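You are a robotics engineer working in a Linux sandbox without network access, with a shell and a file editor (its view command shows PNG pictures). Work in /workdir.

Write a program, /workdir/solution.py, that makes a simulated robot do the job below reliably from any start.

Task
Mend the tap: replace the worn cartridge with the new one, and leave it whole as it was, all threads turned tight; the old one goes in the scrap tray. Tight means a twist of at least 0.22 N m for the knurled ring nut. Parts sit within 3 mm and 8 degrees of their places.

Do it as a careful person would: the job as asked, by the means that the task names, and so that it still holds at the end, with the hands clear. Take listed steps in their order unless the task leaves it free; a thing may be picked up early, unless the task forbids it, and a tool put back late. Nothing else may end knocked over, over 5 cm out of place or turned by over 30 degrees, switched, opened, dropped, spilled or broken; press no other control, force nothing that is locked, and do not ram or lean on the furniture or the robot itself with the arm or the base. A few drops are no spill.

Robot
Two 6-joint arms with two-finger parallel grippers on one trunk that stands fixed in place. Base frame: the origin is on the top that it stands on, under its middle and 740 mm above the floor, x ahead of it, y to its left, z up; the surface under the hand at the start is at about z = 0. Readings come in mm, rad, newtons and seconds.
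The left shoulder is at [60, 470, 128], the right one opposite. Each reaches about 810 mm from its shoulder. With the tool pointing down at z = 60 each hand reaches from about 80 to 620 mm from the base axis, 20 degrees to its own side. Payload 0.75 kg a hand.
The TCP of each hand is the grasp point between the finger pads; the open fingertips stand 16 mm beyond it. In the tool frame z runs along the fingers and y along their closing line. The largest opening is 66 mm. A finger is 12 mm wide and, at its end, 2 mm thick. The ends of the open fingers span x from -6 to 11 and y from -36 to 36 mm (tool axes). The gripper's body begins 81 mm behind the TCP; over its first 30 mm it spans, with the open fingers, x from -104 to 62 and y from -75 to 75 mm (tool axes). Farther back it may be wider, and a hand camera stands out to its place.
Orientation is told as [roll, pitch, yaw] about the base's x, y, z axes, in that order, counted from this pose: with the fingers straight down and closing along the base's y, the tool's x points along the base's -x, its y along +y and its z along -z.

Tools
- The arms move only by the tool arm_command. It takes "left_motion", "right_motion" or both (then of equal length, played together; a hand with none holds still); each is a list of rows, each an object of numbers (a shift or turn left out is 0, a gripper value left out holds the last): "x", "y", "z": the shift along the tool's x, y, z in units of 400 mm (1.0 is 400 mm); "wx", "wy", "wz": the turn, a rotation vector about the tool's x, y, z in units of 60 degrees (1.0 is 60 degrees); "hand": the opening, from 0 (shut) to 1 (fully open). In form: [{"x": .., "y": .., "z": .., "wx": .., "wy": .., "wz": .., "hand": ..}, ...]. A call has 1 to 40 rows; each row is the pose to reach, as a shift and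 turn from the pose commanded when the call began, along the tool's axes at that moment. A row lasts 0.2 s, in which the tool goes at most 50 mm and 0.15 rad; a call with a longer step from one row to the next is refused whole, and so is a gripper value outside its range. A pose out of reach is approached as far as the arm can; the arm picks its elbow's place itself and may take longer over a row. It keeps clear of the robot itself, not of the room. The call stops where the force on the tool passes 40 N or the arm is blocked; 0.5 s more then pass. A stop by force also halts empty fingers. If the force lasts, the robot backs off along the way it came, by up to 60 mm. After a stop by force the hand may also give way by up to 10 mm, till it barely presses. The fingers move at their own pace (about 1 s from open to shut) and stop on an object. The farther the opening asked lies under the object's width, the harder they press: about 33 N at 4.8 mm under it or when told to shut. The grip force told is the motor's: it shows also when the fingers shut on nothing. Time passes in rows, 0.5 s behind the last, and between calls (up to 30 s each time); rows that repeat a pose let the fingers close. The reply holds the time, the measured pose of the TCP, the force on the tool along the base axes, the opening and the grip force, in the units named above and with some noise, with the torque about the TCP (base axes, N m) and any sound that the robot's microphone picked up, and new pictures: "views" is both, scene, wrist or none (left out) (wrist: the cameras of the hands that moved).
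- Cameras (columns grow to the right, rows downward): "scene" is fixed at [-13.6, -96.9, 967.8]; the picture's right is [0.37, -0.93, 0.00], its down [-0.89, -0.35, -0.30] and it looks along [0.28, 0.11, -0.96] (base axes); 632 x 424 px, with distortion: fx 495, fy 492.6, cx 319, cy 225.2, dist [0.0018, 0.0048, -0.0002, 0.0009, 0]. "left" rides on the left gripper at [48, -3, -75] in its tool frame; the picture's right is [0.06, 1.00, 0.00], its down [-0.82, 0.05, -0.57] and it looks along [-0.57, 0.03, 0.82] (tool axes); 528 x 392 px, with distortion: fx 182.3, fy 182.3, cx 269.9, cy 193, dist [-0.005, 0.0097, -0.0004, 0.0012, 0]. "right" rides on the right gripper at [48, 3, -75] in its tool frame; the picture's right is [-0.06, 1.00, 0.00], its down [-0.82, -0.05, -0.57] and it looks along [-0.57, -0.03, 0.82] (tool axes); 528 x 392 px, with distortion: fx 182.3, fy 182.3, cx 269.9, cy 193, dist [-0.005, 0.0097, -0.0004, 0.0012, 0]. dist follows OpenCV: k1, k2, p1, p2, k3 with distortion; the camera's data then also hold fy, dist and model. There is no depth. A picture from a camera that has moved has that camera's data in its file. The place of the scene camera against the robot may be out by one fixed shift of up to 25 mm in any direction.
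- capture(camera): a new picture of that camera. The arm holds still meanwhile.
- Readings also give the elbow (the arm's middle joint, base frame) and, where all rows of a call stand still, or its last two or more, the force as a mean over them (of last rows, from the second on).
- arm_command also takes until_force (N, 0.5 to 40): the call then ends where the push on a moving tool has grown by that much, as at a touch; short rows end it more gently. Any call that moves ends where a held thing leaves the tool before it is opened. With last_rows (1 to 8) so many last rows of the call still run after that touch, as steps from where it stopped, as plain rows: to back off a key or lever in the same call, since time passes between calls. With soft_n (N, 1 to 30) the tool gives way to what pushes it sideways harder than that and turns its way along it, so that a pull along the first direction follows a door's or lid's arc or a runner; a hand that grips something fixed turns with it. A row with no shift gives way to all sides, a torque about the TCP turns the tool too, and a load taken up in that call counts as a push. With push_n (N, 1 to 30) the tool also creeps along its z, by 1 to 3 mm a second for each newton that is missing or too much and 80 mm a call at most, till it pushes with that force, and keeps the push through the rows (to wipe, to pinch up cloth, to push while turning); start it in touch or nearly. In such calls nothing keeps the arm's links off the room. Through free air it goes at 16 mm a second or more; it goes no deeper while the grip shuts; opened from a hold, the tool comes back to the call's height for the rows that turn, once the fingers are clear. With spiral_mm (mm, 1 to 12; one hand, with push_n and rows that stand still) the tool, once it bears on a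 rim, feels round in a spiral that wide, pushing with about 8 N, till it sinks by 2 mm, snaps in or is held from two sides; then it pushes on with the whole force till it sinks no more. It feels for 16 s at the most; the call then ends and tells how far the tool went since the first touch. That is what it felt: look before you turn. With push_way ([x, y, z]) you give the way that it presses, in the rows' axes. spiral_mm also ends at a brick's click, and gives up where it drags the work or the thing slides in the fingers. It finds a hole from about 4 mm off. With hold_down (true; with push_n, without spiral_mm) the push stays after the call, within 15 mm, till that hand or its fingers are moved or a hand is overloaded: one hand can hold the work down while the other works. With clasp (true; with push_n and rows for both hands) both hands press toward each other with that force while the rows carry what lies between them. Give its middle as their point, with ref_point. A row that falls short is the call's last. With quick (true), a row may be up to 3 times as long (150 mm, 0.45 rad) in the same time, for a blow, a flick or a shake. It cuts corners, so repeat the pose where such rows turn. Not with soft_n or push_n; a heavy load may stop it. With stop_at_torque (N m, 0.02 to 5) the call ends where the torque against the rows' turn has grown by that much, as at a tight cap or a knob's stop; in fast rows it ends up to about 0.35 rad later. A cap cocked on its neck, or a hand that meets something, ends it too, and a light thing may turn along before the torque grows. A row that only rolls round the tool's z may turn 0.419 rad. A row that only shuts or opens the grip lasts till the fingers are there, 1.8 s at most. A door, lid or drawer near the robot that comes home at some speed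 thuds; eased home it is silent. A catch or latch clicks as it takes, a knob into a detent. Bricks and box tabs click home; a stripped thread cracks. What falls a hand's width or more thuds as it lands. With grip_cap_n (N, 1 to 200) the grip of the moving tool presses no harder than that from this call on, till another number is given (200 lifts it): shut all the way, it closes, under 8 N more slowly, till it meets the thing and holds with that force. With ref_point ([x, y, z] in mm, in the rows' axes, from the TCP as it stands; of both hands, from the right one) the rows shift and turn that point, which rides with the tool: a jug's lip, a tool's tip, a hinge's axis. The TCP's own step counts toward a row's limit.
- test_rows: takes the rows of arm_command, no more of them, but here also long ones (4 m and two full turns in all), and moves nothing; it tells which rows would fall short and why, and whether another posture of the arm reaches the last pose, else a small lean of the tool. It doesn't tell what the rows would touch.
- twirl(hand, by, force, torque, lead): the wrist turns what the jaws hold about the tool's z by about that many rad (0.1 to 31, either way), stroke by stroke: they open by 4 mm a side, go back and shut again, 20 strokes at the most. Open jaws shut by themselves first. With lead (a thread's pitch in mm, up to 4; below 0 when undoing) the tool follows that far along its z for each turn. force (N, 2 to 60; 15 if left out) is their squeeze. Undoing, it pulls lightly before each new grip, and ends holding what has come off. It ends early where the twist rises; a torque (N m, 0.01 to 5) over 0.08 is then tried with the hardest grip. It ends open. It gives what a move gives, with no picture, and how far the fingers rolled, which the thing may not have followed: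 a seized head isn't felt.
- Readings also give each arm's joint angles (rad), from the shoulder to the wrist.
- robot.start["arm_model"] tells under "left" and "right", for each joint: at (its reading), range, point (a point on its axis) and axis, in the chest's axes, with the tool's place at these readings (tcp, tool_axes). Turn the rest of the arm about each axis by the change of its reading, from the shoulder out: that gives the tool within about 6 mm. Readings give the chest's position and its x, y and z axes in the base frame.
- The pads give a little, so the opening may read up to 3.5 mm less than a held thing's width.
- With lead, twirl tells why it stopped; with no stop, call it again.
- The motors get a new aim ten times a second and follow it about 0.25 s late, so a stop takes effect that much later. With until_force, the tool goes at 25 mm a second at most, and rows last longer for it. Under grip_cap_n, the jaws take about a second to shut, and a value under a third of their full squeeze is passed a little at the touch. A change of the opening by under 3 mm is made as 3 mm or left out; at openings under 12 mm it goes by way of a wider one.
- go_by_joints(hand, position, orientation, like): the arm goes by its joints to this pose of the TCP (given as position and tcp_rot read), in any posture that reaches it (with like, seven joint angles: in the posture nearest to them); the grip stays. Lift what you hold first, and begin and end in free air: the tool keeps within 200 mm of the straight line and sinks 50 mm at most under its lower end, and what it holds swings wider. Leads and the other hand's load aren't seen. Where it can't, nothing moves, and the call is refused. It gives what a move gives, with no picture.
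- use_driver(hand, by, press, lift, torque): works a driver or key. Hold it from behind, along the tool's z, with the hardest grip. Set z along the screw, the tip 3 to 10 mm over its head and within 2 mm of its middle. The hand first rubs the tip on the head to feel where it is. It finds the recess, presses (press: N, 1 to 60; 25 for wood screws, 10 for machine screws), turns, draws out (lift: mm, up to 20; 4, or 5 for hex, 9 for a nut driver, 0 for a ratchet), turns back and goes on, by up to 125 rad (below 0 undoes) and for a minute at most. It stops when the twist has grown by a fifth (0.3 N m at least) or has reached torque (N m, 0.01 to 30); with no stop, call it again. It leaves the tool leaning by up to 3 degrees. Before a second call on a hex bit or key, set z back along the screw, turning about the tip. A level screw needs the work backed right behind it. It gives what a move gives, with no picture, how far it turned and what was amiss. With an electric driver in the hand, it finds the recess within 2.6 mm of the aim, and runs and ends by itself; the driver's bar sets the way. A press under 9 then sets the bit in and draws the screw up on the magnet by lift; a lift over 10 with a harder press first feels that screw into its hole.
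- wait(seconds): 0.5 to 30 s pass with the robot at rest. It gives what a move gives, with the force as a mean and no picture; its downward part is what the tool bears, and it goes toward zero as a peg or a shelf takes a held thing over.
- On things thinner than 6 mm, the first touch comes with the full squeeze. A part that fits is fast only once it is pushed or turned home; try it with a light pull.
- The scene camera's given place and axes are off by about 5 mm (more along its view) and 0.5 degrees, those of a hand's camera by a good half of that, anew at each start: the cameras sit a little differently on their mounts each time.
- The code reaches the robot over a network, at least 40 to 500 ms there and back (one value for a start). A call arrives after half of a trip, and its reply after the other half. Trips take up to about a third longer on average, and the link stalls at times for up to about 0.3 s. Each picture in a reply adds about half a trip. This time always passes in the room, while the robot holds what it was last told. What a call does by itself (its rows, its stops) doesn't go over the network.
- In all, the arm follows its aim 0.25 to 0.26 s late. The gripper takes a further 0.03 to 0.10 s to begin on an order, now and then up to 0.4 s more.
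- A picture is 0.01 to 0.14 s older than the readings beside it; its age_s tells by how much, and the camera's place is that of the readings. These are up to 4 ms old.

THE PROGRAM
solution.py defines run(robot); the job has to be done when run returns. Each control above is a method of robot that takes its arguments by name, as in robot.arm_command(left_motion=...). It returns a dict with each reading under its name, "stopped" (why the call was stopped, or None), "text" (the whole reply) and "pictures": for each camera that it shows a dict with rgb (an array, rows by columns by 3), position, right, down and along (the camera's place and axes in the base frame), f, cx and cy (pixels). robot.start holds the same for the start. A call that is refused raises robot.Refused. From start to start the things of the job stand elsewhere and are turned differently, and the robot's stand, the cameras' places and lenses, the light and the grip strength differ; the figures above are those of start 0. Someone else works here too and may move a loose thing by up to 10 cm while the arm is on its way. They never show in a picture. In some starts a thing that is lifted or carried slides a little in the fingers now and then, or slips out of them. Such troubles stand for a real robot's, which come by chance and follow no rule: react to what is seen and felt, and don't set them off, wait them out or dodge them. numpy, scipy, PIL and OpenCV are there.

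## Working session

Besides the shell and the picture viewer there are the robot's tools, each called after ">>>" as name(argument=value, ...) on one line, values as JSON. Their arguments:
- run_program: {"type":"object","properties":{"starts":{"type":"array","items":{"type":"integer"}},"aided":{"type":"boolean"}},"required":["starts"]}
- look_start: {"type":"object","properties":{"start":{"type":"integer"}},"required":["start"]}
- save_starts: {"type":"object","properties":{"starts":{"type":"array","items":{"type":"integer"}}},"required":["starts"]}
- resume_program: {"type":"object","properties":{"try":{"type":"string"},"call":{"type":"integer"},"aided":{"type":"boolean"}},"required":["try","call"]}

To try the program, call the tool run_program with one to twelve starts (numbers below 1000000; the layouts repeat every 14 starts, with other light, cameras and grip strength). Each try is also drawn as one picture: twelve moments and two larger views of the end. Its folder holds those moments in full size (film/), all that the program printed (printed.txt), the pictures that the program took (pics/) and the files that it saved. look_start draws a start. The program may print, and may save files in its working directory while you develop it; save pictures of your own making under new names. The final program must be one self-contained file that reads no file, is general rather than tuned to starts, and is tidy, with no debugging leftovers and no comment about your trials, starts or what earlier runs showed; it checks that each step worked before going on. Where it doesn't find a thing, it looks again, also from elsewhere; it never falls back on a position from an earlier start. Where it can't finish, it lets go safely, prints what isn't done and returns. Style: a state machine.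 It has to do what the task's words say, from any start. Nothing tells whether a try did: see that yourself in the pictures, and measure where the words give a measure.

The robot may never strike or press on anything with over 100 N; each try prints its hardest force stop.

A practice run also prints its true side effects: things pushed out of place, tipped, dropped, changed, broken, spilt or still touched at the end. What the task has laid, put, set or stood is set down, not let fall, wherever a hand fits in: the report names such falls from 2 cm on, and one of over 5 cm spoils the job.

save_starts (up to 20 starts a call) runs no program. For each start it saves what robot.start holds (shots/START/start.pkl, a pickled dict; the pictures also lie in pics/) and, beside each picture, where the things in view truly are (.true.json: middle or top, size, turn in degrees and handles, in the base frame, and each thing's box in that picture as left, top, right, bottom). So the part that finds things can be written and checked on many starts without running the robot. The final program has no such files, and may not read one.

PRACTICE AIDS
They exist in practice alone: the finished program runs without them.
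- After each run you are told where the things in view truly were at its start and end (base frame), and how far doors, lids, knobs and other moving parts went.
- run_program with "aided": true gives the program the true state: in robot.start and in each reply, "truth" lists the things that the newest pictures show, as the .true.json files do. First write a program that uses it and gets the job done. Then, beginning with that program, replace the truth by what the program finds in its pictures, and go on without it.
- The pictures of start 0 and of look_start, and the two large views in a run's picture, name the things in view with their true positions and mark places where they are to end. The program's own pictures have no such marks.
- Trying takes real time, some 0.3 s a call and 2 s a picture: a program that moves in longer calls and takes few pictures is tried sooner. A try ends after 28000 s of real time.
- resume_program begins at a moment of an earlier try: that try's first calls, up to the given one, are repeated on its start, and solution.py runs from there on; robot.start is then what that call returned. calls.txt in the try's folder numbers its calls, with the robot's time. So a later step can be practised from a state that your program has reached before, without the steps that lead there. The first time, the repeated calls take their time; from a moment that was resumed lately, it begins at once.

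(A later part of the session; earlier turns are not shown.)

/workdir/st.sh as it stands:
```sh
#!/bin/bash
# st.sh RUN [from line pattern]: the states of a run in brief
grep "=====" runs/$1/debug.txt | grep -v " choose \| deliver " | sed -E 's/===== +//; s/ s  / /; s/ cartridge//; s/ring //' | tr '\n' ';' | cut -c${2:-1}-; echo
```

>>> resume_program(try="023_start6", call=133, aided=true)

```text
start 6: the program ran to its end; ended at 487 s after 141 calls; force stops 0; side effects: mixer lever is still touched; picture: runs/024_start6/film.png
truly, at the start (base frame, mm): new cartridge middle [175.0, -190.0, 31.0], turned -55.0 degrees; chrome shroud middle [215.0, -50.0, 99.0], turned -90.0 degrees; tap lever middle [215.0, -82.0, 137.0], turned -90.0 degrees; scrap tray top [225.0, -400.0, 4.0], turned -90.0 degrees; scrap tray middle [225.0, -400.0, 15.0], turned -90.0 degrees; mixer tap leaflet middle [484.0, -307.0, 133.0], turned -87.0 degrees
truly, at the end (base frame, mm): new cartridge middle [163.0, -255.0, 31.0], turned -154.0 degrees; knurled ring nut middle [309.0, -180.0, 14.0], turned -148.0 degrees; chrome shroud middle [123.0, -199.0, 21.0], turned 140.0 degrees; tap lever middle [191.0, -306.0, 298.0], turned 132.0 degrees; worn cartridge middle [224.0, -402.0, 35.0], turned -93.0 degrees; scrap tray top [225.0, -402.0, 4.0], turned -91.0 degrees; scrap tray middle [225.0, -402.0, 15.0], turned -91.0 degrees; mixer tap leaflet middle [484.0, -307.0, 133.0], turned -87.0 degrees
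Setback: there is no room for the lever
Setback: there is no room for the lever
Setback: there is no room for the lever
Setback: there is no room for the lever
Setback: there is no room for the lever
Not done: these are not in their places: new cartridge, ring nut, shroud, lever.
cpu 35
```

```bash
cd /workdir; ./st.sh 024_start6; grep "find_part\|Error" runs/024_start6/debug.txt | cut -c1-150 | head -40
```

```text
230 fetch new;260 search new;265 fetch new;277 park new;287 fetch nut;313 search nut;319 fetch nut;336 park nut;346 fetch shroud;372 search shroud;376 fetch shroud;388 park shroud;402 fetch lever;432 search lever;439 fetch lever;461 park lever;Setback: there is no room for the lever;461 recover lever;465 park lever;Setback: there is no room for the lever;465 recover lever;469 park lever;Setback: there is no room for the lever;469 recover lever;473 park lever;Setback: there is no room for the lever;473 recover lever;477 park lever;Setback: there is no room for the lever;Not done: these are not in their places: new, nut, shroud, lever.;cpu 35;

       find_part ['new cartridge'] [ 181.  -192.3    2.4] lean [ 0.5 -0. ] yaw -0.0 share [0.94] 140 rise 0 score 0.94
       find_part ['new cartridge'] [ 264.1 -279.8   -0. ] lean [-0.2  0.1] yaw -0.0 share [0.89] 148 rise 0 score 0.89
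       find_part ['new cartridge'] [ 262.3 -279.7    0.2] lean [-0.2  0. ] yaw -0.0 share [0.94] 142 rise 0 score 0.94
       find_part ['ring nut'] [ 313.  -169.1   -0.3] lean [ 0.6 -0.5] yaw -0.0 share [0.81] 107 rise 0 score 0.81
       find_part ['ring nut'] [ 318.6 -247.4   -1.6] lean [-0.9  0.2] yaw 0.1 share [0.9] 105 rise 0 score 0.9
       find_part ['ring nut'] [ 314.9 -246.2   -0.3] lean [ 0.8 -0.1] yaw 0.0 share [0.83] 108 rise 0 score 0.83
       find_part ['shroud'] [  87.9 -110.9    2. ] lean [ 0.2 -0.1] yaw -0.0 share [0.92] 72 rise 0 score 0.92
       find_part ['shroud'] [ 300.  -293.5    1.2] lean [-0.  0.] yaw 0.0 share [0.96] 72 rise 0 score 0.96
       find_part ['shroud'] [ 299.  -293.    -0.4] lean [ 0.1 -0.1] yaw 0.0 share [0.82] 72 rise 0 score 0.82
       find_part ['lever'] [357.2 -33.8  -8.7] lean [-1.4 -0.2] yaw 13.1 share [0.66] 163 rise 0 score 0.66
       find_part ['new cartridge'] [ 180.2 -263.8    1.7] lean [-0.7 -0.6] yaw -0.0 share [0.54] 94 rise 0 score 0.54
       find_part ['lever'] [ 249.6 -211.4   21. ] lean [-0.2  0.2] yaw 150.5 share [0.78] 109 rise 0 score 0.78
       find_part ['lever'] [ 249.5 -209.    23. ] lean [ 0.1 -0.2] yaw 151.4 share [0.8] 101 rise 0 score 0.8
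```

```bash
cd /workdir && ls && wc -l src/* && cat build.sh && cat src/a_*.py src/b_*.py
```

```text
__pycache__
an1.py
an2.py
an3.py
an4.py
ba0.py
ba1.pkl
ba1.py
ba2.py
ba3.py
ba4.py
build.sh
cal_all.pkl
dev.py
drop.py
ed.py
ev.sh
fing.py
jid.py
jid2.py
jid3.py
lib.py
lint.py
mont.py
old_g_job.py.txt
p.py
pic.py
pics
redo.py
replay.py
runs
shots
snap.py
snaps
solution.py
src
st.sh
start0
t1.py
t2.py
t3.py
t4.py
t5.py
t6.py
t7.py
t8.py
tail.py
tl.sh
v
  176 src/a_geom.py
  199 src/b_edges.py
  105 src/c_shapes.py
  207 src/d_sight.py
  298 src/e_arm.py
  268 src/f_bench.py
  570 src/g_job.py
 1823 total
#!/bin/bash
# build.sh [final | SNAP [patch.py]]
cd /workdir
if [ "$1" = final ]; then cat src/*.py > solution.py; else cat src/*.py tail.py > solution.py; fi
if [ -n "$1" -a "$1" != final ]; then echo "_SNAP='$1'" >> solution.py; fi
if [ -n "$2" ]; then cat $2 >> solution.py; fi
python3 -m py_compile solution.py
"""Replace the cartridge of a mixer tap with a two-armed robot.

The hand cameras do the measuring: edges of known shapes (the fingers, the tap's foot plate, the round
parts) are fitted to the pictures, which tells how far the arm's readings are from the truth and where
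things are.  A state machine takes the tap apart, swaps the cartridge and builds the tap up again, and
checks every step by sight and by feel.  Lengths are in mm, angles in rad, poses are 4 x 4 matrices.
"""
import copy
from collections import Counter
from contextlib import suppress
from itertools import chain, islice

import cv2
import numpy as np
from scipy import ndimage
from scipy.optimize import least_squares
from scipy.spatial.transform import Rotation

DEG = np.pi / 180
UP = np.array([0.0, 0.0, 1.0])
FINGERS_DOWN = np.diag([-1.0, 1.0, -1.0])
FIRM_PUSH = 30      # N, for the push fits
PITCH = 1.5         # of the ring nut's thread
TWIST = 0.42        # N m, read at the wrist: what makes the nut tight, the joint's friction and a margin
LEAST_TWIST = 0.34  # N m, enough where the fingers slide before that


# ---------------------------------------------------------------- geometry

def turn(vector):
    return cv2.Rodrigues(np.asarray(vector, float))[0]


def turn_of(matrix):
    return Rotation.from_matrix(matrix).as_rotvec()


def pose(position=(0, 0, 0), rotation=None):
    out = np.eye(4)
    out[:3, 3] = position
    if rotation is not None:
        out[:3, :3] = rotation
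    return out


def nudge(x):
    """The pose made of a shift x[:3] and a rotation vector x[3:]."""
    return pose(x[:3], turn(x[3:]))


def gap_between(start, goal):
    """The shift and turn, along the outer axes, that take one pose to the other."""
    return np.r_[goal[:3, 3] - start[:3, 3], turn_of(goal[:3, :3] @ start[:3, :3].T)]


def apart(one, other):
    """How far two poses are from each other, a turn of one degree counting as one mm."""
    return norm(gap_between(one, other) / np.repeat([1, DEG], 3))


def moved(start, x):
    """The pose after a shift and a turn about its own origin, along the outer axes."""
    return pose(start[:3, 3] + x[:3], turn(x[3:]) @ start[:3, :3])


def carry(frame, points):
    return np.asarray(points, float) @ frame[:3, :3].T + frame[:3, 3]


def inverse(frame):
    return pose(-frame[:3, :3].T @ frame[:3, 3], frame[:3, :3].T)


def norm(v):
    return float(np.linalg.norm(v))


def wrap(angle):
    return (angle + np.pi) % (2 * np.pi) - np.pi


def heading(v):
    return float(np.arctan2(v[1], v[0]))


def along(angle):
    return np.array([np.cos(angle), np.sin(angle), 0.0])


def upright(position, yaw=0.0):
    return pose(position, turn(yaw * UP))


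def level_with(frame, onto):
    """A pose at the origin of onto and with its z, turned as little as can be from that of frame."""
    return pose(onto[:3, 3], turn(np.cross(frame[:3, 2], onto[:3, 2])) @ frame[:3, :3])


def hand_down(position, yaw):
    """A tool pose with the fingers straight down and the camera looking towards yaw."""
    return pose(position, turn(yaw * UP) @ FINGERS_DOWN)


def yaw_of_hand(tool):
    return heading(-tool[:3, 0])


def lean_of(frame):
    return float(np.arccos(np.clip(abs(frame[2, 2]), 0, 1)))


# ---------------------------------------------------------------- pictures

def tones_of(rgb):
    """Greenness, warmth and brightness of each pixel on a log scale, counted from those of the green table."""
    red, green, blue = np.log(cv2.GaussianBlur(rgb, (0, 0), 0.9) + 6).transpose(2, 0, 1)
    tones = np.dstack([green - (red + blue) / 2, red - blue, (red + green + blue) / 3])
    some = tones[::3, ::3].reshape(-1, 3)
    some = some[(some[:, 2] > 3.4) & (np.abs(some[:, 1]) < 0.5) & (some[:, 0] > 0.1)]
    return tones - (np.median(some, 0) if len(some) > 300 else np.float32([0.2, 0.05, 4.8]))


def likeness(tones, colour):
    """How well tones match a colour given as the lowest and highest tones that it has: 0 to 1."""
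    low, high = np.float32(colour)
    return np.exp(-((np.maximum(np.maximum(low - tones, tones - high), 0) / np.float32([0.05, 0.12, 0.2])) ** 2).sum(-1))


EVERY = (-9, -9, -9), (9, 9, 9)
TABLE = (-0.05, -0.2, -1.1), (0.3, 0.3, 0.9)
SLATE = (-0.3, -0.3, -1.5), (-0.15, 0.2, 0.4)
CHROME = (-0.4, -0.3, -2.0), (-0.15, 0.4, 1.5)
BRASS = (-0.35, 0.22, -1.8), (0.5, 2.2, 1.2)
BROWN = (-0.35, 0.05, -1.8), (-0.13, 0.8, 0.9)
BLUE = (-0.6, -2.5, -2.2), (0.1, -0.7, 0.5)
PAPER = (-0.45, -0.3, -0.1), (-0.1, 0.5, 1.5)
RED = (-1.5, 0.9, -2.2), (-0.5, 2.8, 0.5)


class Picture:
    """One camera picture, its lens and its stated place."""

    def __init__(self, data):
        self.rgb = np.asarray(data["rgb"], np.float32)
        self.height, self.width = self.rgb.shape[:2]
        self.focal = np.array([data["f"], data.get("fy", data["f"])], float)
        self.centre = np.array([data["cx"], data["cy"]], float) - 0.5
        self.dist = np.asarray(data.get("dist", np.zeros(5)), float)
        u, _, vt = np.linalg.svd(np.array([data["right"], data["down"], data["along"]], float).T)
        self.place = pose(data["position"], u @ vt)
        self.smooth = cv2.GaussianBlur(self.rgb, (0, 0), 0.6)
        self.tones = tones_of(self.rgb)

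    def project(self, points):
        """Pixels of points given in the camera's frame."""
        z = np.maximum(points[..., 2], 1.0)
        x, y = np.clip(points[..., 0] / z, -3, 3), np.clip(points[..., 1] / z, -3, 3)
        k1, k2, p1, p2, k3 = self.dist
        r2 = x * x + y * y
        radial = 1 + r2 * (k1 + r2 * (k2 + r2 * k3))
        u = x * radial + 2 * p1 * x * y + p2 * (r2 + 2 * x * x)
        v = y * radial + 2 * p2 * x * y + p1 * (r2 + 2 * y * y)
        return np.stack([u, v], -1) * self.focal + self.centre

    def holds(self, pixels, margin=2):
        u, v = pixels[..., 0], pixels[..., 1]
        return (u > margin) & (v > margin) & (u < self.width - 1 - margin) & (v < self.height - 1 - margin)


def sample(image, pixels):
    """Bilinear values of an image at an array of pixels."""
    flat = np.asarray(pixels, np.float32).reshape(-1, 2)
    rows = len(flat) // 1024 + 1
    grid = np.resize(flat, (rows, 1024, 2))
    values = cv2.remap(image, grid, None, cv2.INTER_LINEAR, borderMode=cv2.BORDER_REPLICATE)
    return values.reshape((rows * 1024,) + image.shape[2:])[:len(flat)].reshape(pixels.shape[:-1] + image.shape[2:])


# ---------------------------------------------------------------- fitting edges

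ANY = (0.0, 0.0, 0.0)
BRIGHTER = (0.3, 0.5, 0.2)
GREENER = (-1.0, 2.0, -1.0)


class Edges:
    """Points on the edges of a shape, each with its direction and the colour change that is expected
    on crossing it from left to right in the picture's sense (ANY if that is not known)."""

    def __init__(self, points, tangents, change=ANY, label=0):
        self.points = np.asarray(points, float).reshape(-1, 3)
        self.tangents = np.array(np.broadcast_to(tangents, self.points.shape), float)
        self.change = np.array(np.broadcast_to(change, self.points.shape), float)
        self.label = np.array(np.broadcast_to(label, len(self.points)))

    def __add__(self, other):
        return Edges(*(np.concatenate([getattr(self, key), getattr(other, key)])
                       for key in ("points", "tangents", "change", "label")))

    def __getitem__(self, keep):
        return Edges(self.points[keep], self.tangents[keep], self.change[keep], self.label[keep])

    def __len__(self):
        return len(self.points)

    def seen(self, picture, frame):
        """Pixels and unit normals of the points, for the shape at frame in the camera's axes."""
        pixels = picture.project(carry(frame, self.points))
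        ahead = picture.project(carry(frame, self.points + 0.1 * self.tangents)) - pixels
        ahead /= np.linalg.norm(ahead, axis=1)[:, None] + 1e-9
        return pixels, np.c_[ahead[:, 1], -ahead[:, 0]]


def line(a, b, count, change=ANY, label=0, span=(0.06, 0.94)):
    a, b = np.asarray(a, float), np.asarray(b, float)
    return Edges(a + np.linspace(*span, count)[:, None] * (b - a), (b - a) / norm(b - a), change, label)


def ring(radius, z, count=48, change=ANY, label=0):
    a = np.linspace(0, 2 * np.pi, count, endpoint=False)
    return Edges(np.c_[radius * np.cos(a), radius * np.sin(a), np.full(count, z)],
                 np.c_[np.sin(a), -np.cos(a), np.zeros(count)], change, label)


def hidden(points, eye, solids):
    """Which points are hidden from the eye, or nearly, by upright cylinders (x, y, radius, bottom, top)."""
    out = np.zeros(len(points), bool)
    way = eye - points
    rise = np.where(np.abs(way[:, 2]) < 1e-6, 1e-6, way[:, 2])
    length = np.linalg.norm(way, axis=1)
    for x, y, radius, bottom, top in solids:
        flat = points[:, :2] - (x, y)
        a, b = (bottom + 0.8 - points[:, 2]) / rise, (top - 0.8 - points[:, 2]) / rise
        first, last = np.maximum(np.minimum(a, b), 0), np.minimum(np.maximum(a, b), 1)
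        t = np.clip(-(flat * way[:, :2]).sum(1) / ((way[:, :2] ** 2).sum(1) + 1e-9), first, last)
        margin = np.clip(0.06 * t * length - 1.5, -0.8, 2.5)
        out |= (last > first) & (np.linalg.norm(flat + t[:, None] * way[:, :2], axis=1) < radius + margin)
    return out


def contrast(picture, pixels, normals, change, half=0.6):
    """How strongly the picture changes across the edge points, in the way that is expected."""
    step = sample(picture.smooth, pixels + half * normals) - sample(picture.smooth, pixels - half * normals)
    return np.where(change.any(-1), (step * change).sum(-1), np.sqrt((step ** 2).mean(-1)))


def find_edges(picture, pixels, normals, change, reach):
    """The offset along each normal to the best edge within reach, and that edge's strength."""
    offsets = np.arange(-reach - 1, reach + 1.01, 0.25)
    profile = contrast(picture, pixels[:, None] + normals[:, None] * offsets[:, None], normals[:, None],
                       change[:, None])
    peak = np.zeros_like(profile, bool)
    peak[:, 1:-1] = (profile[:, 1:-1] >= profile[:, :-2]) & (profile[:, 1:-1] >= profile[:, 2:])
    merit = np.where(peak & (np.abs(offsets) <= reach), profile, 0) * np.exp(-0.7 * (offsets / reach) ** 2)
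    best = merit.argmax(1)
    strength = np.where(merit.max(1) > 0, profile[np.arange(len(best)), best], 0)
    weight = np.maximum(profile - 0.7 * strength[:, None], 0) * (np.abs(offsets - offsets[best][:, None]) <= 1)
    return (weight * offsets).sum(1) / (weight.sum(1) + 1e-9), strength


class Fit:
    """The result of fit_edges: the pose and, for each label, the share of points that lie on an edge."""

    def __init__(self, frame, x, edges, good):
        self.frame, self.x, self.edges, self.good = frame, x, edges, good

    def share(self, *labels):
        chosen = np.isin(self.edges.label, labels) if labels else np.ones(len(self.good), bool)
        return float(self.good[chosen].mean()) if chosen.sum() >= 5 else 0.0

    def count(self, *labels):
        return int((self.good & np.isin(self.edges.label, labels)).sum())


def fit_edges(picture, frame_of, edges_of, spread, x=None, reaches=(4, 2.5, 1.5, 1.5), faint=3.0):
    """Finds the parameters x at which the shape's edges lie on the picture's.

    frame_of(x) is the shape's pose in the camera's axes, edges_of(pose) are its edges in view, and
    spread tells how far from zero each parameter is expected to be."""
    spread = np.asarray(spread, float)
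    x = np.zeros(len(spread)) if x is None else np.array(x, float)
    for reach in reaches:
        edges = edges_of(frame_of(x))
        if len(edges) < 8:
            return Fit(frame_of(x), x, edges, np.zeros(len(edges), bool))
        pixels, normals = edges.seen(picture, frame_of(x))
        offset, strength = find_edges(picture, pixels, normals, edges.change, reach)
        targets = pixels + normals * offset[:, None]
        trust = np.clip(strength / faint - 1, 0, 1)

        def misses(y):
            return ((picture.project(carry(frame_of(y), edges.points)) - targets) * normals).sum(1)

        for width in (reach, reach / 2, reach / 3):
            miss = misses(x)
            slope = np.array([misses(x + 1e-3 * step) - miss for step in np.diag(spread)]).T / 1e-3
            weight = trust / (1 + (miss / width) ** 2) ** 2 / 0.7 ** 2
            x -= spread * np.linalg.solve(slope.T * weight @ slope + np.eye(len(x)),
                                          slope.T @ (weight * miss) + x / spread)
    return Fit(frame_of(x), x, edges, (trust > 0.3) & (np.abs(misses(x)) < 0.9))


def merits(picture, edges, frames, half=1.5, enough=25.0):
    """How well the edges match the picture at each of many poses."""
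    frames = np.asarray(frames)
    axes = frames[:, :3, :3].transpose(0, 2, 1)
    points = edges.points @ axes + frames[:, None, :3, 3]
    pixels = picture.project(points)
    ahead = picture.project(points + 0.1 * edges.tangents @ axes) - pixels
    ahead /= np.linalg.norm(ahead, axis=-1, keepdims=True) + 1e-9
    normals = np.stack([ahead[..., 1], -ahead[..., 0]], -1)
    values = contrast(picture, pixels, normals, edges.change[None], half)
    return (np.tanh(values / enough) * picture.holds(pixels)).mean(1)


def grid(*axes):
    return np.stack(np.meshgrid(*axes, indexing="ij"), -1).reshape(-1, len(axes))


def steps(limit, size):
    return np.arange(-round(limit / size), round(limit / size) + 1) * size


def shifted(frame, shifts):
    """Many copies of a pose, shifted along the outer axes."""
    frames = np.repeat(frame[None], len(shifts), 0)
    frames[:, :3, 3] += shifts
    return frames


# ---------------------------------------------------------------- the fingers

OPEN = 66.0
# Corners of a finger's outline in the tool frame; y counts outwards from the gripping face.
FINGER = np.array([[22.9, 13.6, -39.7], [8.9, 0.0, 15.1], [-1.4, 0.0, 15.2], [-13.3, 0.0, -56.3]])


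def finger_corners(gap, side):
    return (FINGER + [0, gap / 2, 0]) * [1, side, 1]


def finger_edges(gap):
    edges = None
    for side in (-1, 1):
        outer, tip_near, tip_far, root = finger_corners(gap, side)
        change = -side * np.array(BRIGHTER)
        for piece in (line(outer, tip_near, 20, change, span=(0.2, 0.95)),
                      line(tip_near, tip_far, 5, change, span=(0.25, 0.75)),
                      line(tip_far, root, 30, change, span=(0.03, 0.8))):
            edges = piece if edges is None else edges + piece
    return edges


def fit_mount(picture, stated, gap):
    """The camera's true pose on the hand, from the outline of the open fingers; None if it isn't seen."""
    edges = finger_edges(gap)
    shifts = grid(steps(9, 1.5), steps(9, 1.5), steps(14, 2))
    frames = shifted(inverse(stated), -shifts @ stated[:3, :3])
    start = shifts[merits(picture, edges, frames, 3.0).argmax()]
    fit = fit_edges(picture, lambda x: inverse(moved(stated, x)), lambda frame: edges,
                    [3, 3, 5] + [0.4 * DEG] * 3, np.r_[start, 0, 0, 0], (6, 4, 2.5, 1.5))
    return inverse(fit.frame) if fit.share() > 0.75 else None


def behind_fingers(picture, mount, gap, pixels, margin=3):
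    """Which pixels the fingers cover, or lie too close to them."""
    out = np.zeros(len(pixels), bool)
    for side in (-1, 1):
        corners = picture.project(carry(inverse(mount), finger_corners(gap, side)))
        inside = np.ones(len(pixels), bool)
        for a, b in zip(corners, corners[1:]):
            normal = np.array([b[1] - a[1], a[0] - b[0]]) / norm(b - a)
            inside &= -side * (pixels - a) @ normal < margin
        out |= inside
    return out
```

```bash
cd /workdir && cat src/c_*.py src/d_*.py
```

```text
# ---------------------------------------------------------------- the tap and its parts

def spots(radius, z, count):
    return ring(radius, z, count).points


class Shape:
    """A thing's edges, and the upright cylinders that fill it.  Its origin is the foot of its axis."""

    def __init__(self, edges, solids, matt=False):
        self.edges, self.solids, self.matt = edges, np.array(solids, float), matt

    def outline(self, eye):
        """The edges, with the sides of the cylinders if those stand out from the background."""
        edges = self.edges
        for _, _, radius, bottom, top in self.solids if self.matt else ():
            if norm(eye[:2]) > 1.3 * radius:
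                for side in (-1, 1):
                    foot = radius * along(heading(eye) + side * np.arccos(radius / norm(eye[:2])))
                    edges = edges + line(foot + bottom * UP, foot + top * UP, int((top - bottom) / 3), span=(0.15, 0.85))
        return edges


class Part(Shape):
    """A loose part.  face are points of its upper side that show its colour, around are points just beside it.
    On the tap its foot is guided from the height entry down to its seat.  Over its foot, the TCP is at the height
    grip when it is held, and the fingertips at ledge when they press it home."""

    def __init__(self, name, shape, colour, face, around, entry, seat, grip, ledge):
        super().__init__(shape.edges, shape.solids, shape.matt)
        self.name, self.colour, self.face, self.around = name, colour, face, around
        self.entry, self.seat, self.grip, self.ledge = entry, seat, grip, ledge
        self.radius, self.height = self.solids[0, 2], self.solids[:, 4].max()
        self.middle = self.solids[0, 4] / 2 * UP
        self.has_handle = bool(self.solids[:, 0].any())
        self.shell = np.concatenate([spots(radius, z, 16 if radius > 10 else 4) + (x, y, 0)
                                     for x, y, radius, *ends in self.solids for z in ends])

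    def resting(self, rotation):
        """The pose in which the part, turned like this, rests on the table with its middle over the origin."""
        x, y, _ = rotation @ self.middle
        return pose((-x, -y, -(self.shell @ rotation[2]).min()), rotation)

    def rests(self):
        """The ways in which the part can lie on the table, upright first, each with the yaws that tell it apart."""
        every = np.arange(0, 2 * np.pi, 6 * DEG)
        standing = [np.eye(3)] + [turn((np.pi, 0, 0))] * bool(self.height < 2 * self.radius)
        lying = [turn((side * np.pi / 2, 0, 0)) @ turn(-side * 8 * DEG * UP) for side in (1, -1)[:1 + self.has_handle]]
        return ([(self.resting(rotation), every if self.has_handle else [0.0]) for rotation in standing]
                + [(self.resting(rotation), every) for rotation in lying])


class Plate(Shape):
    """The tap's foot plate with its two tabs.  The spout, which points along x, is among its solids."""

    def __init__(self):
        pieces = [line(np.r_[side * np.array(a), z], np.r_[side * np.array(b), z], count, GREENER, span=span)
                  for a, b, z, count, span in (((-60, 50), (60, 50), 8, 30, (0.04, 0.96)),
                                               ((60, 50), (60, 14), 8, 10, (0.08, 0.95)),
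                                               ((60, -14), (60, -50), 8, 10, (0.05, 0.92)),
                                               ((63, 12), (82, 12), 4, 4, (0.1, 0.85)),
                                               ((82, 12), (82, -12), 4, 6, (0.15, 0.85)),
                                               ((82, -12), (63, -12), 4, 4, (0.15, 0.9)))
                  for side in (-1, 1)]
        spout = [(x, 0, 13, 45, 78) for x in range(30, 110, 10)] + [(110, 0, 14, 35, 72)]
        super().__init__(sum(pieces[1:], pieces[0]), [(0, 0, 31, 9, 13)] + spout)

    def outline(self, eye):
        """Where a side of the plate faces the eye, its lower edge borders on the table."""
        edges = self.edges[:]
        edges.points = edges.points.copy()
        edges.points[((eye - edges.points) * np.cross(UP, edges.tangents)).sum(1) > 0, 2] = 0.3
        return edges


def handle_edges():
    corners = [(24, 9.1, 17), (84.5, 8.4, 22), (84.5, -8.4, 22), (24, -9.1, 17)]
    return line(*corners[:2], 20) + line(*corners[1:3], 6, span=(0.2, 0.8)) + line(*corners[2:], 20)


PLATE = Plate()
BODY = Shape(ring(27.65, 78) + ring(20.6, 96.5), [(0, 0, 28, 8, 78), (0, 0, 20.6, 78, 96.5)])
NECK_TOP = 96.5
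CARTRIDGE = Shape(ring(17.0, 32.4) + ring(11.2, 41.9, 32) + ring(4.85, 61, 16) + ring(17.2, 0.3, 36),
                  [(0, 0, 17.5, 0, 32.4), (0, 0, 11.2, 32.4, 41.9), (0, 0, 5, 41.9, 61)], matt=True)


def tap_parts():
    """The worn and the new cartridge, the ring nut, the shroud and the lever."""
    cartridge = dict(shape=CARTRIDGE, face=np.r_[spots(14, 32, 10), spots(8, 42, 6)], around=spots(27, 24, 16),
                     entry=NECK_TOP, seat=78, grip=37, ledge=42)
    nut = Shape(ring(24.2, 28) + ring(12.5, 28, 24) + ring(24.75, 0) + ring(21, 0), [(0, 0, 25, 0, 28)], matt=True)
    shroud = Shape(ring(27.9, 42) + ring(12.8, 42, 24) + ring(26.2, 0), [(0, 0, 28.5, 0, 42)])
    lever = Shape(ring(17.95, 25) + ring(20.95, 21.8) + ring(20.9, 0) + ring(5.5, 0, 16) + handle_edges(),
                  [(0, 0, 21, 0, 22), (0, 0, 18, 22, 25)] + [(x, 0, 8.5, 10, 14 + x / 12) for x in range(28, 80, 8)])
    return (Part("worn cartridge", colour=BROWN, **cartridge),
            Part("new cartridge", colour=BLUE, **cartridge),
            Part("ring nut", nut, BRASS, spots(18.5, 28, 16), spots(33, 22, 16),
                 entry=NECK_TOP, seat=86, grip=19, ledge=28),
            Part("shroud", shroud, CHROME, np.r_[spots(17, 42, 8), spots(23, 42, 12)], spots(35, 42, 16),
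                 entry=114, seat=78, grip=28, ledge=42),
            Part("lever", lever, CHROME, np.r_[spots(6, 25, 5), spots(14, 25, 11)], spots(27, 22, 16),
                 entry=140, seat=124, grip=19, ledge=25))


# ---------------------------------------------------------------- seeing things

def peaks(scores, count, apart):
    """The indices of the highest scores in an array, no two of them closer than so many cells."""
    tops = np.argwhere(scores == ndimage.maximum_filter(scores, 2 * apart + 1, mode="nearest"))
    return [tuple(top) for top in tops[np.argsort(-scores[tuple(tops.T)])[:count]]]


class View:
    """A picture taken from a known place.  screens are the (shape, pose) of things that may hide others."""

    def __init__(self, picture, place, tool=None, gap=OPEN):
        self.picture, self.place, self.tool, self.gap = picture, place, tool, gap
        self.screens = []

    def without(self, *shapes):
        """The same view, in which these shapes are not taken to hide anything."""
        view = copy.copy(self)
        view.screens = [screen for screen in self.screens if screen[0] not in shapes]
        return view

    def pixels(self, points):
        return self.picture.project(carry(inverse(self.place), points))

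    def shows(self, points, screens=()):
        """Which points are in the picture with nothing known in front of them."""
        flat = np.reshape(points, (-1, 3))
        pixels = self.pixels(flat)
        out = self.picture.holds(pixels) & ((flat - self.place[:3, 3]) @ self.place[:3, 2] > 10)
        if self.tool is not None:
            out &= ~behind_fingers(self.picture, inverse(self.tool) @ self.place, self.gap, pixels)
        for shape, frame in self.screens + list(screens):
            back = inverse(frame)
            out &= ~hidden(carry(back, flat), carry(back, self.place[:3, 3]), shape.solids)
        return out.reshape(np.shape(points)[:-1])

    def colour(self, points, *colours):
        tones = sample(self.picture.tones, self.pixels(points))
        return np.max([likeness(tones, colour) for colour in colours], 0)

    def share(self, points, *colours):
        """The share of the visible points, along the last axis, that have such a colour; less if few are visible."""
        visible = self.shows(points)
        return (self.colour(points, *colours) * visible).sum(-1) / np.maximum(visible.sum(-1), 0.6 * visible.shape[-1])

    def looks_like(self, part, points):
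        """How well points match a part's colour, 0 to 1.  Glare may bleach it, so all but the ground's counts half."""
        return (self.share(points, part.colour) + self.share(points, EVERY) - self.share(points, TABLE, RED)) / 2

    def edges(self, pieces, frame):
        """The visible edges of a thing made of (shape, pose in the thing), each labelled with its piece's number."""
        placed, found = [(shape, frame @ at) for shape, at in pieces], []
        for number, (shape, at) in enumerate(pieces):
            edges = shape.outline(carry(inverse(frame @ at), self.place[:3, 3]))
            found.append(Edges(carry(at, edges.points), edges.tangents @ at[:3, :3].T, edges.change, number))
        edges = sum(found[1:], found[0])
        return edges[self.shows(carry(frame, edges.points), placed)]

    def fit(self, pieces, guess, pivot, spread, reaches=(3, 2, 1.5)):
        """Fits a thing that may be off its guessed pose by spread: mm along and degrees about the pivot's axes."""
        before, after = inverse(self.place) @ pivot, inverse(pivot) @ guess
        fit = fit_edges(self.picture, lambda x: before @ nudge(x) @ after,
                        lambda frame: self.edges(pieces, self.place @ frame),
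                        np.array(spread) * np.repeat([1, DEG], 3), reaches=reaches)
        fit.pose = self.place @ fit.frame
        return fit

    def best_of(self, pieces, guess, frames, half=1.0):
        """Of many poses near the guess, the one at which the thing's edges match best."""
        edges = self.edges(pieces, guess)
        if len(edges) < 8:
            return guess
        return frames[merits(self.picture, edges, inverse(self.place) @ np.asarray(frames), half).argmax()]

    def best_of_each(self, pieces, guesses, shifts):
        """Of some guesses, each tried with many shifts, the pose at which the thing's edges match best."""
        best, most = guesses[0], 0.0
        for guess in guesses:
            edges, frames = self.edges(pieces, guess), shifted(guess, shifts)
            if len(edges) >= 8:
                values = merits(self.picture, edges, inverse(self.place) @ frames, 1.5)
                if values.max() > most:
                    best, most = frames[values.argmax()], values.max()
        return best


def alone(shape):
    return [(shape, np.eye(4))]


CELL = 3.0
TABLE_CELLS = grid(np.arange(-60, 700, CELL), np.arange(-600, 600, CELL), [0.0]).reshape(254, 400, 3)


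def box_template(length, width, yaw, band):
    """Two kernels that average over a band just inside, and just outside, a rectangle's border."""
    offsets = steps(np.hypot(length, width) / 2 + band + CELL, CELL)
    x, y, _ = (grid(offsets, offsets, [0.0]) @ turn(yaw * UP)).T.reshape(3, len(offsets), -1)
    beyond = np.maximum(np.abs(x) - length / 2, np.abs(y) - width / 2)
    bands = (beyond < -1) & (beyond > -band), (beyond > 1) & (beyond < band)
    return [np.float32(cells / cells.sum()) for cells in bands]


def find_boxes(view, length, width, z, colour, count):
    """The likeliest places of a coloured rectangle on the table, as (score, pose)."""
    points = TABLE_CELLS + z * UP
    visible = view.shows(points)
    inside, outside = (np.float32(np.where(visible, view.colour(points, each), 0.3)) for each in (colour, TABLE))
    yaws = np.arange(0, np.pi, 5 * DEG)
    scores = np.array([cv2.filter2D(inside, -1, inner) * cv2.filter2D(outside, -1, outer)
                       for inner, outer in (box_template(length, width, yaw, 11) for yaw in yaws)])
    best = scores.max(0)
    return [(float(best[cell]), upright(TABLE_CELLS[cell], yaws[scores.argmax(0)[cell]])) for cell in peaks(best, count, 15)]


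def find_leaflet(view):
    """Posts (x, y, radius, top) that cover the leaflet, which leans back from its lower edge."""
    light = view.shows(TABLE_CELLS) & (view.colour(TABLE_CELLS, PAPER) > 0.5)
    labels, _ = ndimage.label(ndimage.binary_closing(ndimage.binary_opening(light, iterations=2), iterations=5))
    sizes = np.r_[0, np.bincount(labels.ravel())[1:]]
    if sizes.max() * CELL ** 2 < 100 ** 2:
        return []
    hull = cv2.convexHull(cv2.findNonZero(np.uint8(labels == sizes.argmax())))
    sheet = cv2.fillConvexPoly(np.zeros(light.shape, np.uint8), hull, 1)
    edge = TABLE_CELLS[sheet.argmax(0), np.arange(sheet.shape[1])][sheet.any(0)]
    return [(x + depth, y, 12, 20 + 2 * depth) for x, y, _ in edge[np.linspace(0, len(edge) - 1, 24).astype(int)]
            for depth in range(10, 140, 20)]


def likely_places(view, part, near, reach):
    """Points of the table, within reach of a given one, where something of the part's size stands, best of its colour."""
    offsets = steps(reach, CELL)
    feet = (near * [1, 1, 0] + grid(offsets, offsets, [0.0])).reshape(len(offsets), -1, 1, 3)
    hopeful = view.colour(feet + part.face[::3], TABLE, RED).mean(-1) < 0.7
    hopeful[hopeful] = view.colour(feet[hopeful] + part.around[::2], TABLE, RED).mean(-1) > 0.3
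    scores = np.zeros(hopeful.shape)
    scores[hopeful] = view.looks_like(part, feet[hopeful] + part.face) * view.share(feet[hopeful] + part.around, TABLE, RED)
    return [feet[cell][0] for cell in peaks(scores, 4, 5) if scores[cell] > 0.15]


def fit_resting(view, part, place, rest, yaws):
    """The fit of a part that lies about at a place, in a given way."""
    shifts = grid(steps(10, 2), steps(10, 2), [0.0])
    guess = view.best_of_each(alone(part), [upright(place, yaw) @ rest for yaw in yaws], shifts)
    guess = view.best_of(alone(part), guess, shifted(guess, grid(steps(4, 1), steps(4, 1), steps(6, 3))))
    fit = view.fit(alone(part), guess, upright(carry(guess, part.middle)), [3, 3, 3, 0.7, 0.7, 5])
    fit.score = fit.share() * min(1, len(fit.edges) / 50) * min(1, 0.1 + 1.4 * view.looks_like(part, carry(fit.pose, part.face)))
    return fit


def find_part(view, part, near, reach, tumbled=False):
    """The fit of a part on the table within reach of a point, upright unless it has tumbled; None if none is seen."""
    view = view.without(part)
    fits = [fit_resting(view, part, place, rest, yaws) for place in likely_places(view, part, near, reach)
            for rest, yaws in part.rests()[:None if tumbled else 1]]
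    fit = max(fits, key=lambda each: each.score, default=None)
    return fit if fit and fit.score > 0.45 else None


def find_held(view, part, guess):
    """The fit of the part between the fingers, which may have slid and swung from its guessed pose in the tool."""
    view = view.without(part)
    tries = [view.tool @ nudge(np.array([x, 0, z, 0, swing * DEG, 0])) @ guess
             for x, z, swing in grid(steps(9, 1), steps(12, 1.5), steps(18, 3))]
    expected = view.tool @ guess
    fits = [view.fit(alone(part), start, view.tool, [3, 0.7, 3, 0.7, 5, 5])
            for start in (expected, view.best_of(alone(part), expected, tries))]
    return max(fits, key=lambda fit: fit.share())


def find_on_tap(view, part, seat):
    """The fit of the tap's topmost part, with how far it rises over its seat; None if it isn't there."""
    view = view.without(part)
    guess = view.best_of(alone(part), seat, shifted(seat, np.arange(-2, 22, 1.0)[:, None] * UP))
    fit = view.fit(alone(part), guess, guess, [0.4, 0.4, 3, 0.5, 0.5, 8])
    fit.rise = float(carry(inverse(seat), fit.pose[:3, 3])[2])
    return fit if fit.share() > 0.45 and view.share(carry(fit.pose, part.face), part.colour) > 0.2 else None


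def find_tray(*views):
    """The pose of the red tray in the view that shows it best; None if none does."""
    score, frame = max((find_boxes(view, 130, 110, 26, RED, 1)[0] for view in views), key=lambda box: box[0])
    return frame if score > 0.25 else None


def tap_pieces(stack):
    """The tap with the parts that are on it, for fitting.  Piece 0 is the plate."""
    return [(PLATE, np.eye(4)), (BODY, np.eye(4))] + [(part, upright(part.seat * UP)) for part in stack]


def fit_tap_afresh(view, stack):
    """The fit of the tap in a hand camera's picture, wherever it stands; None if it isn't clearly there."""
    pieces = tap_pieces(stack)
    for _, box in find_boxes(view, 120, 100, 8, SLATE, 3):
        fits = []
        for quarter in range(4):
            guess = box @ upright((0, 0, 0), quarter * np.pi / 2)
            guess = view.fit(pieces[:1], guess, guess, [8, 8, 15, 2, 2, 6], (8, 5, 3, 2)).pose
            leans = [guess @ nudge(np.r_[0, 0, 0, lean, 0]) for lean in grid(steps(7, 0.5), steps(7, 0.5)) * DEG]
            guess = view.best_of(pieces[2:], guess, leans)
            fits.append(view.fit(pieces, guess, guess, [4, 4, 8, 2, 2, 2], (4, 3, 2, 1.5)))
        fit = max(fits, key=lambda each: each.good.sum() * each.share())
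        if fit.share(0) > 0.7 and fit.count(0) > 45 and fit.share(len(pieces) - 1) > 0.5:
            return fit
    return None
```

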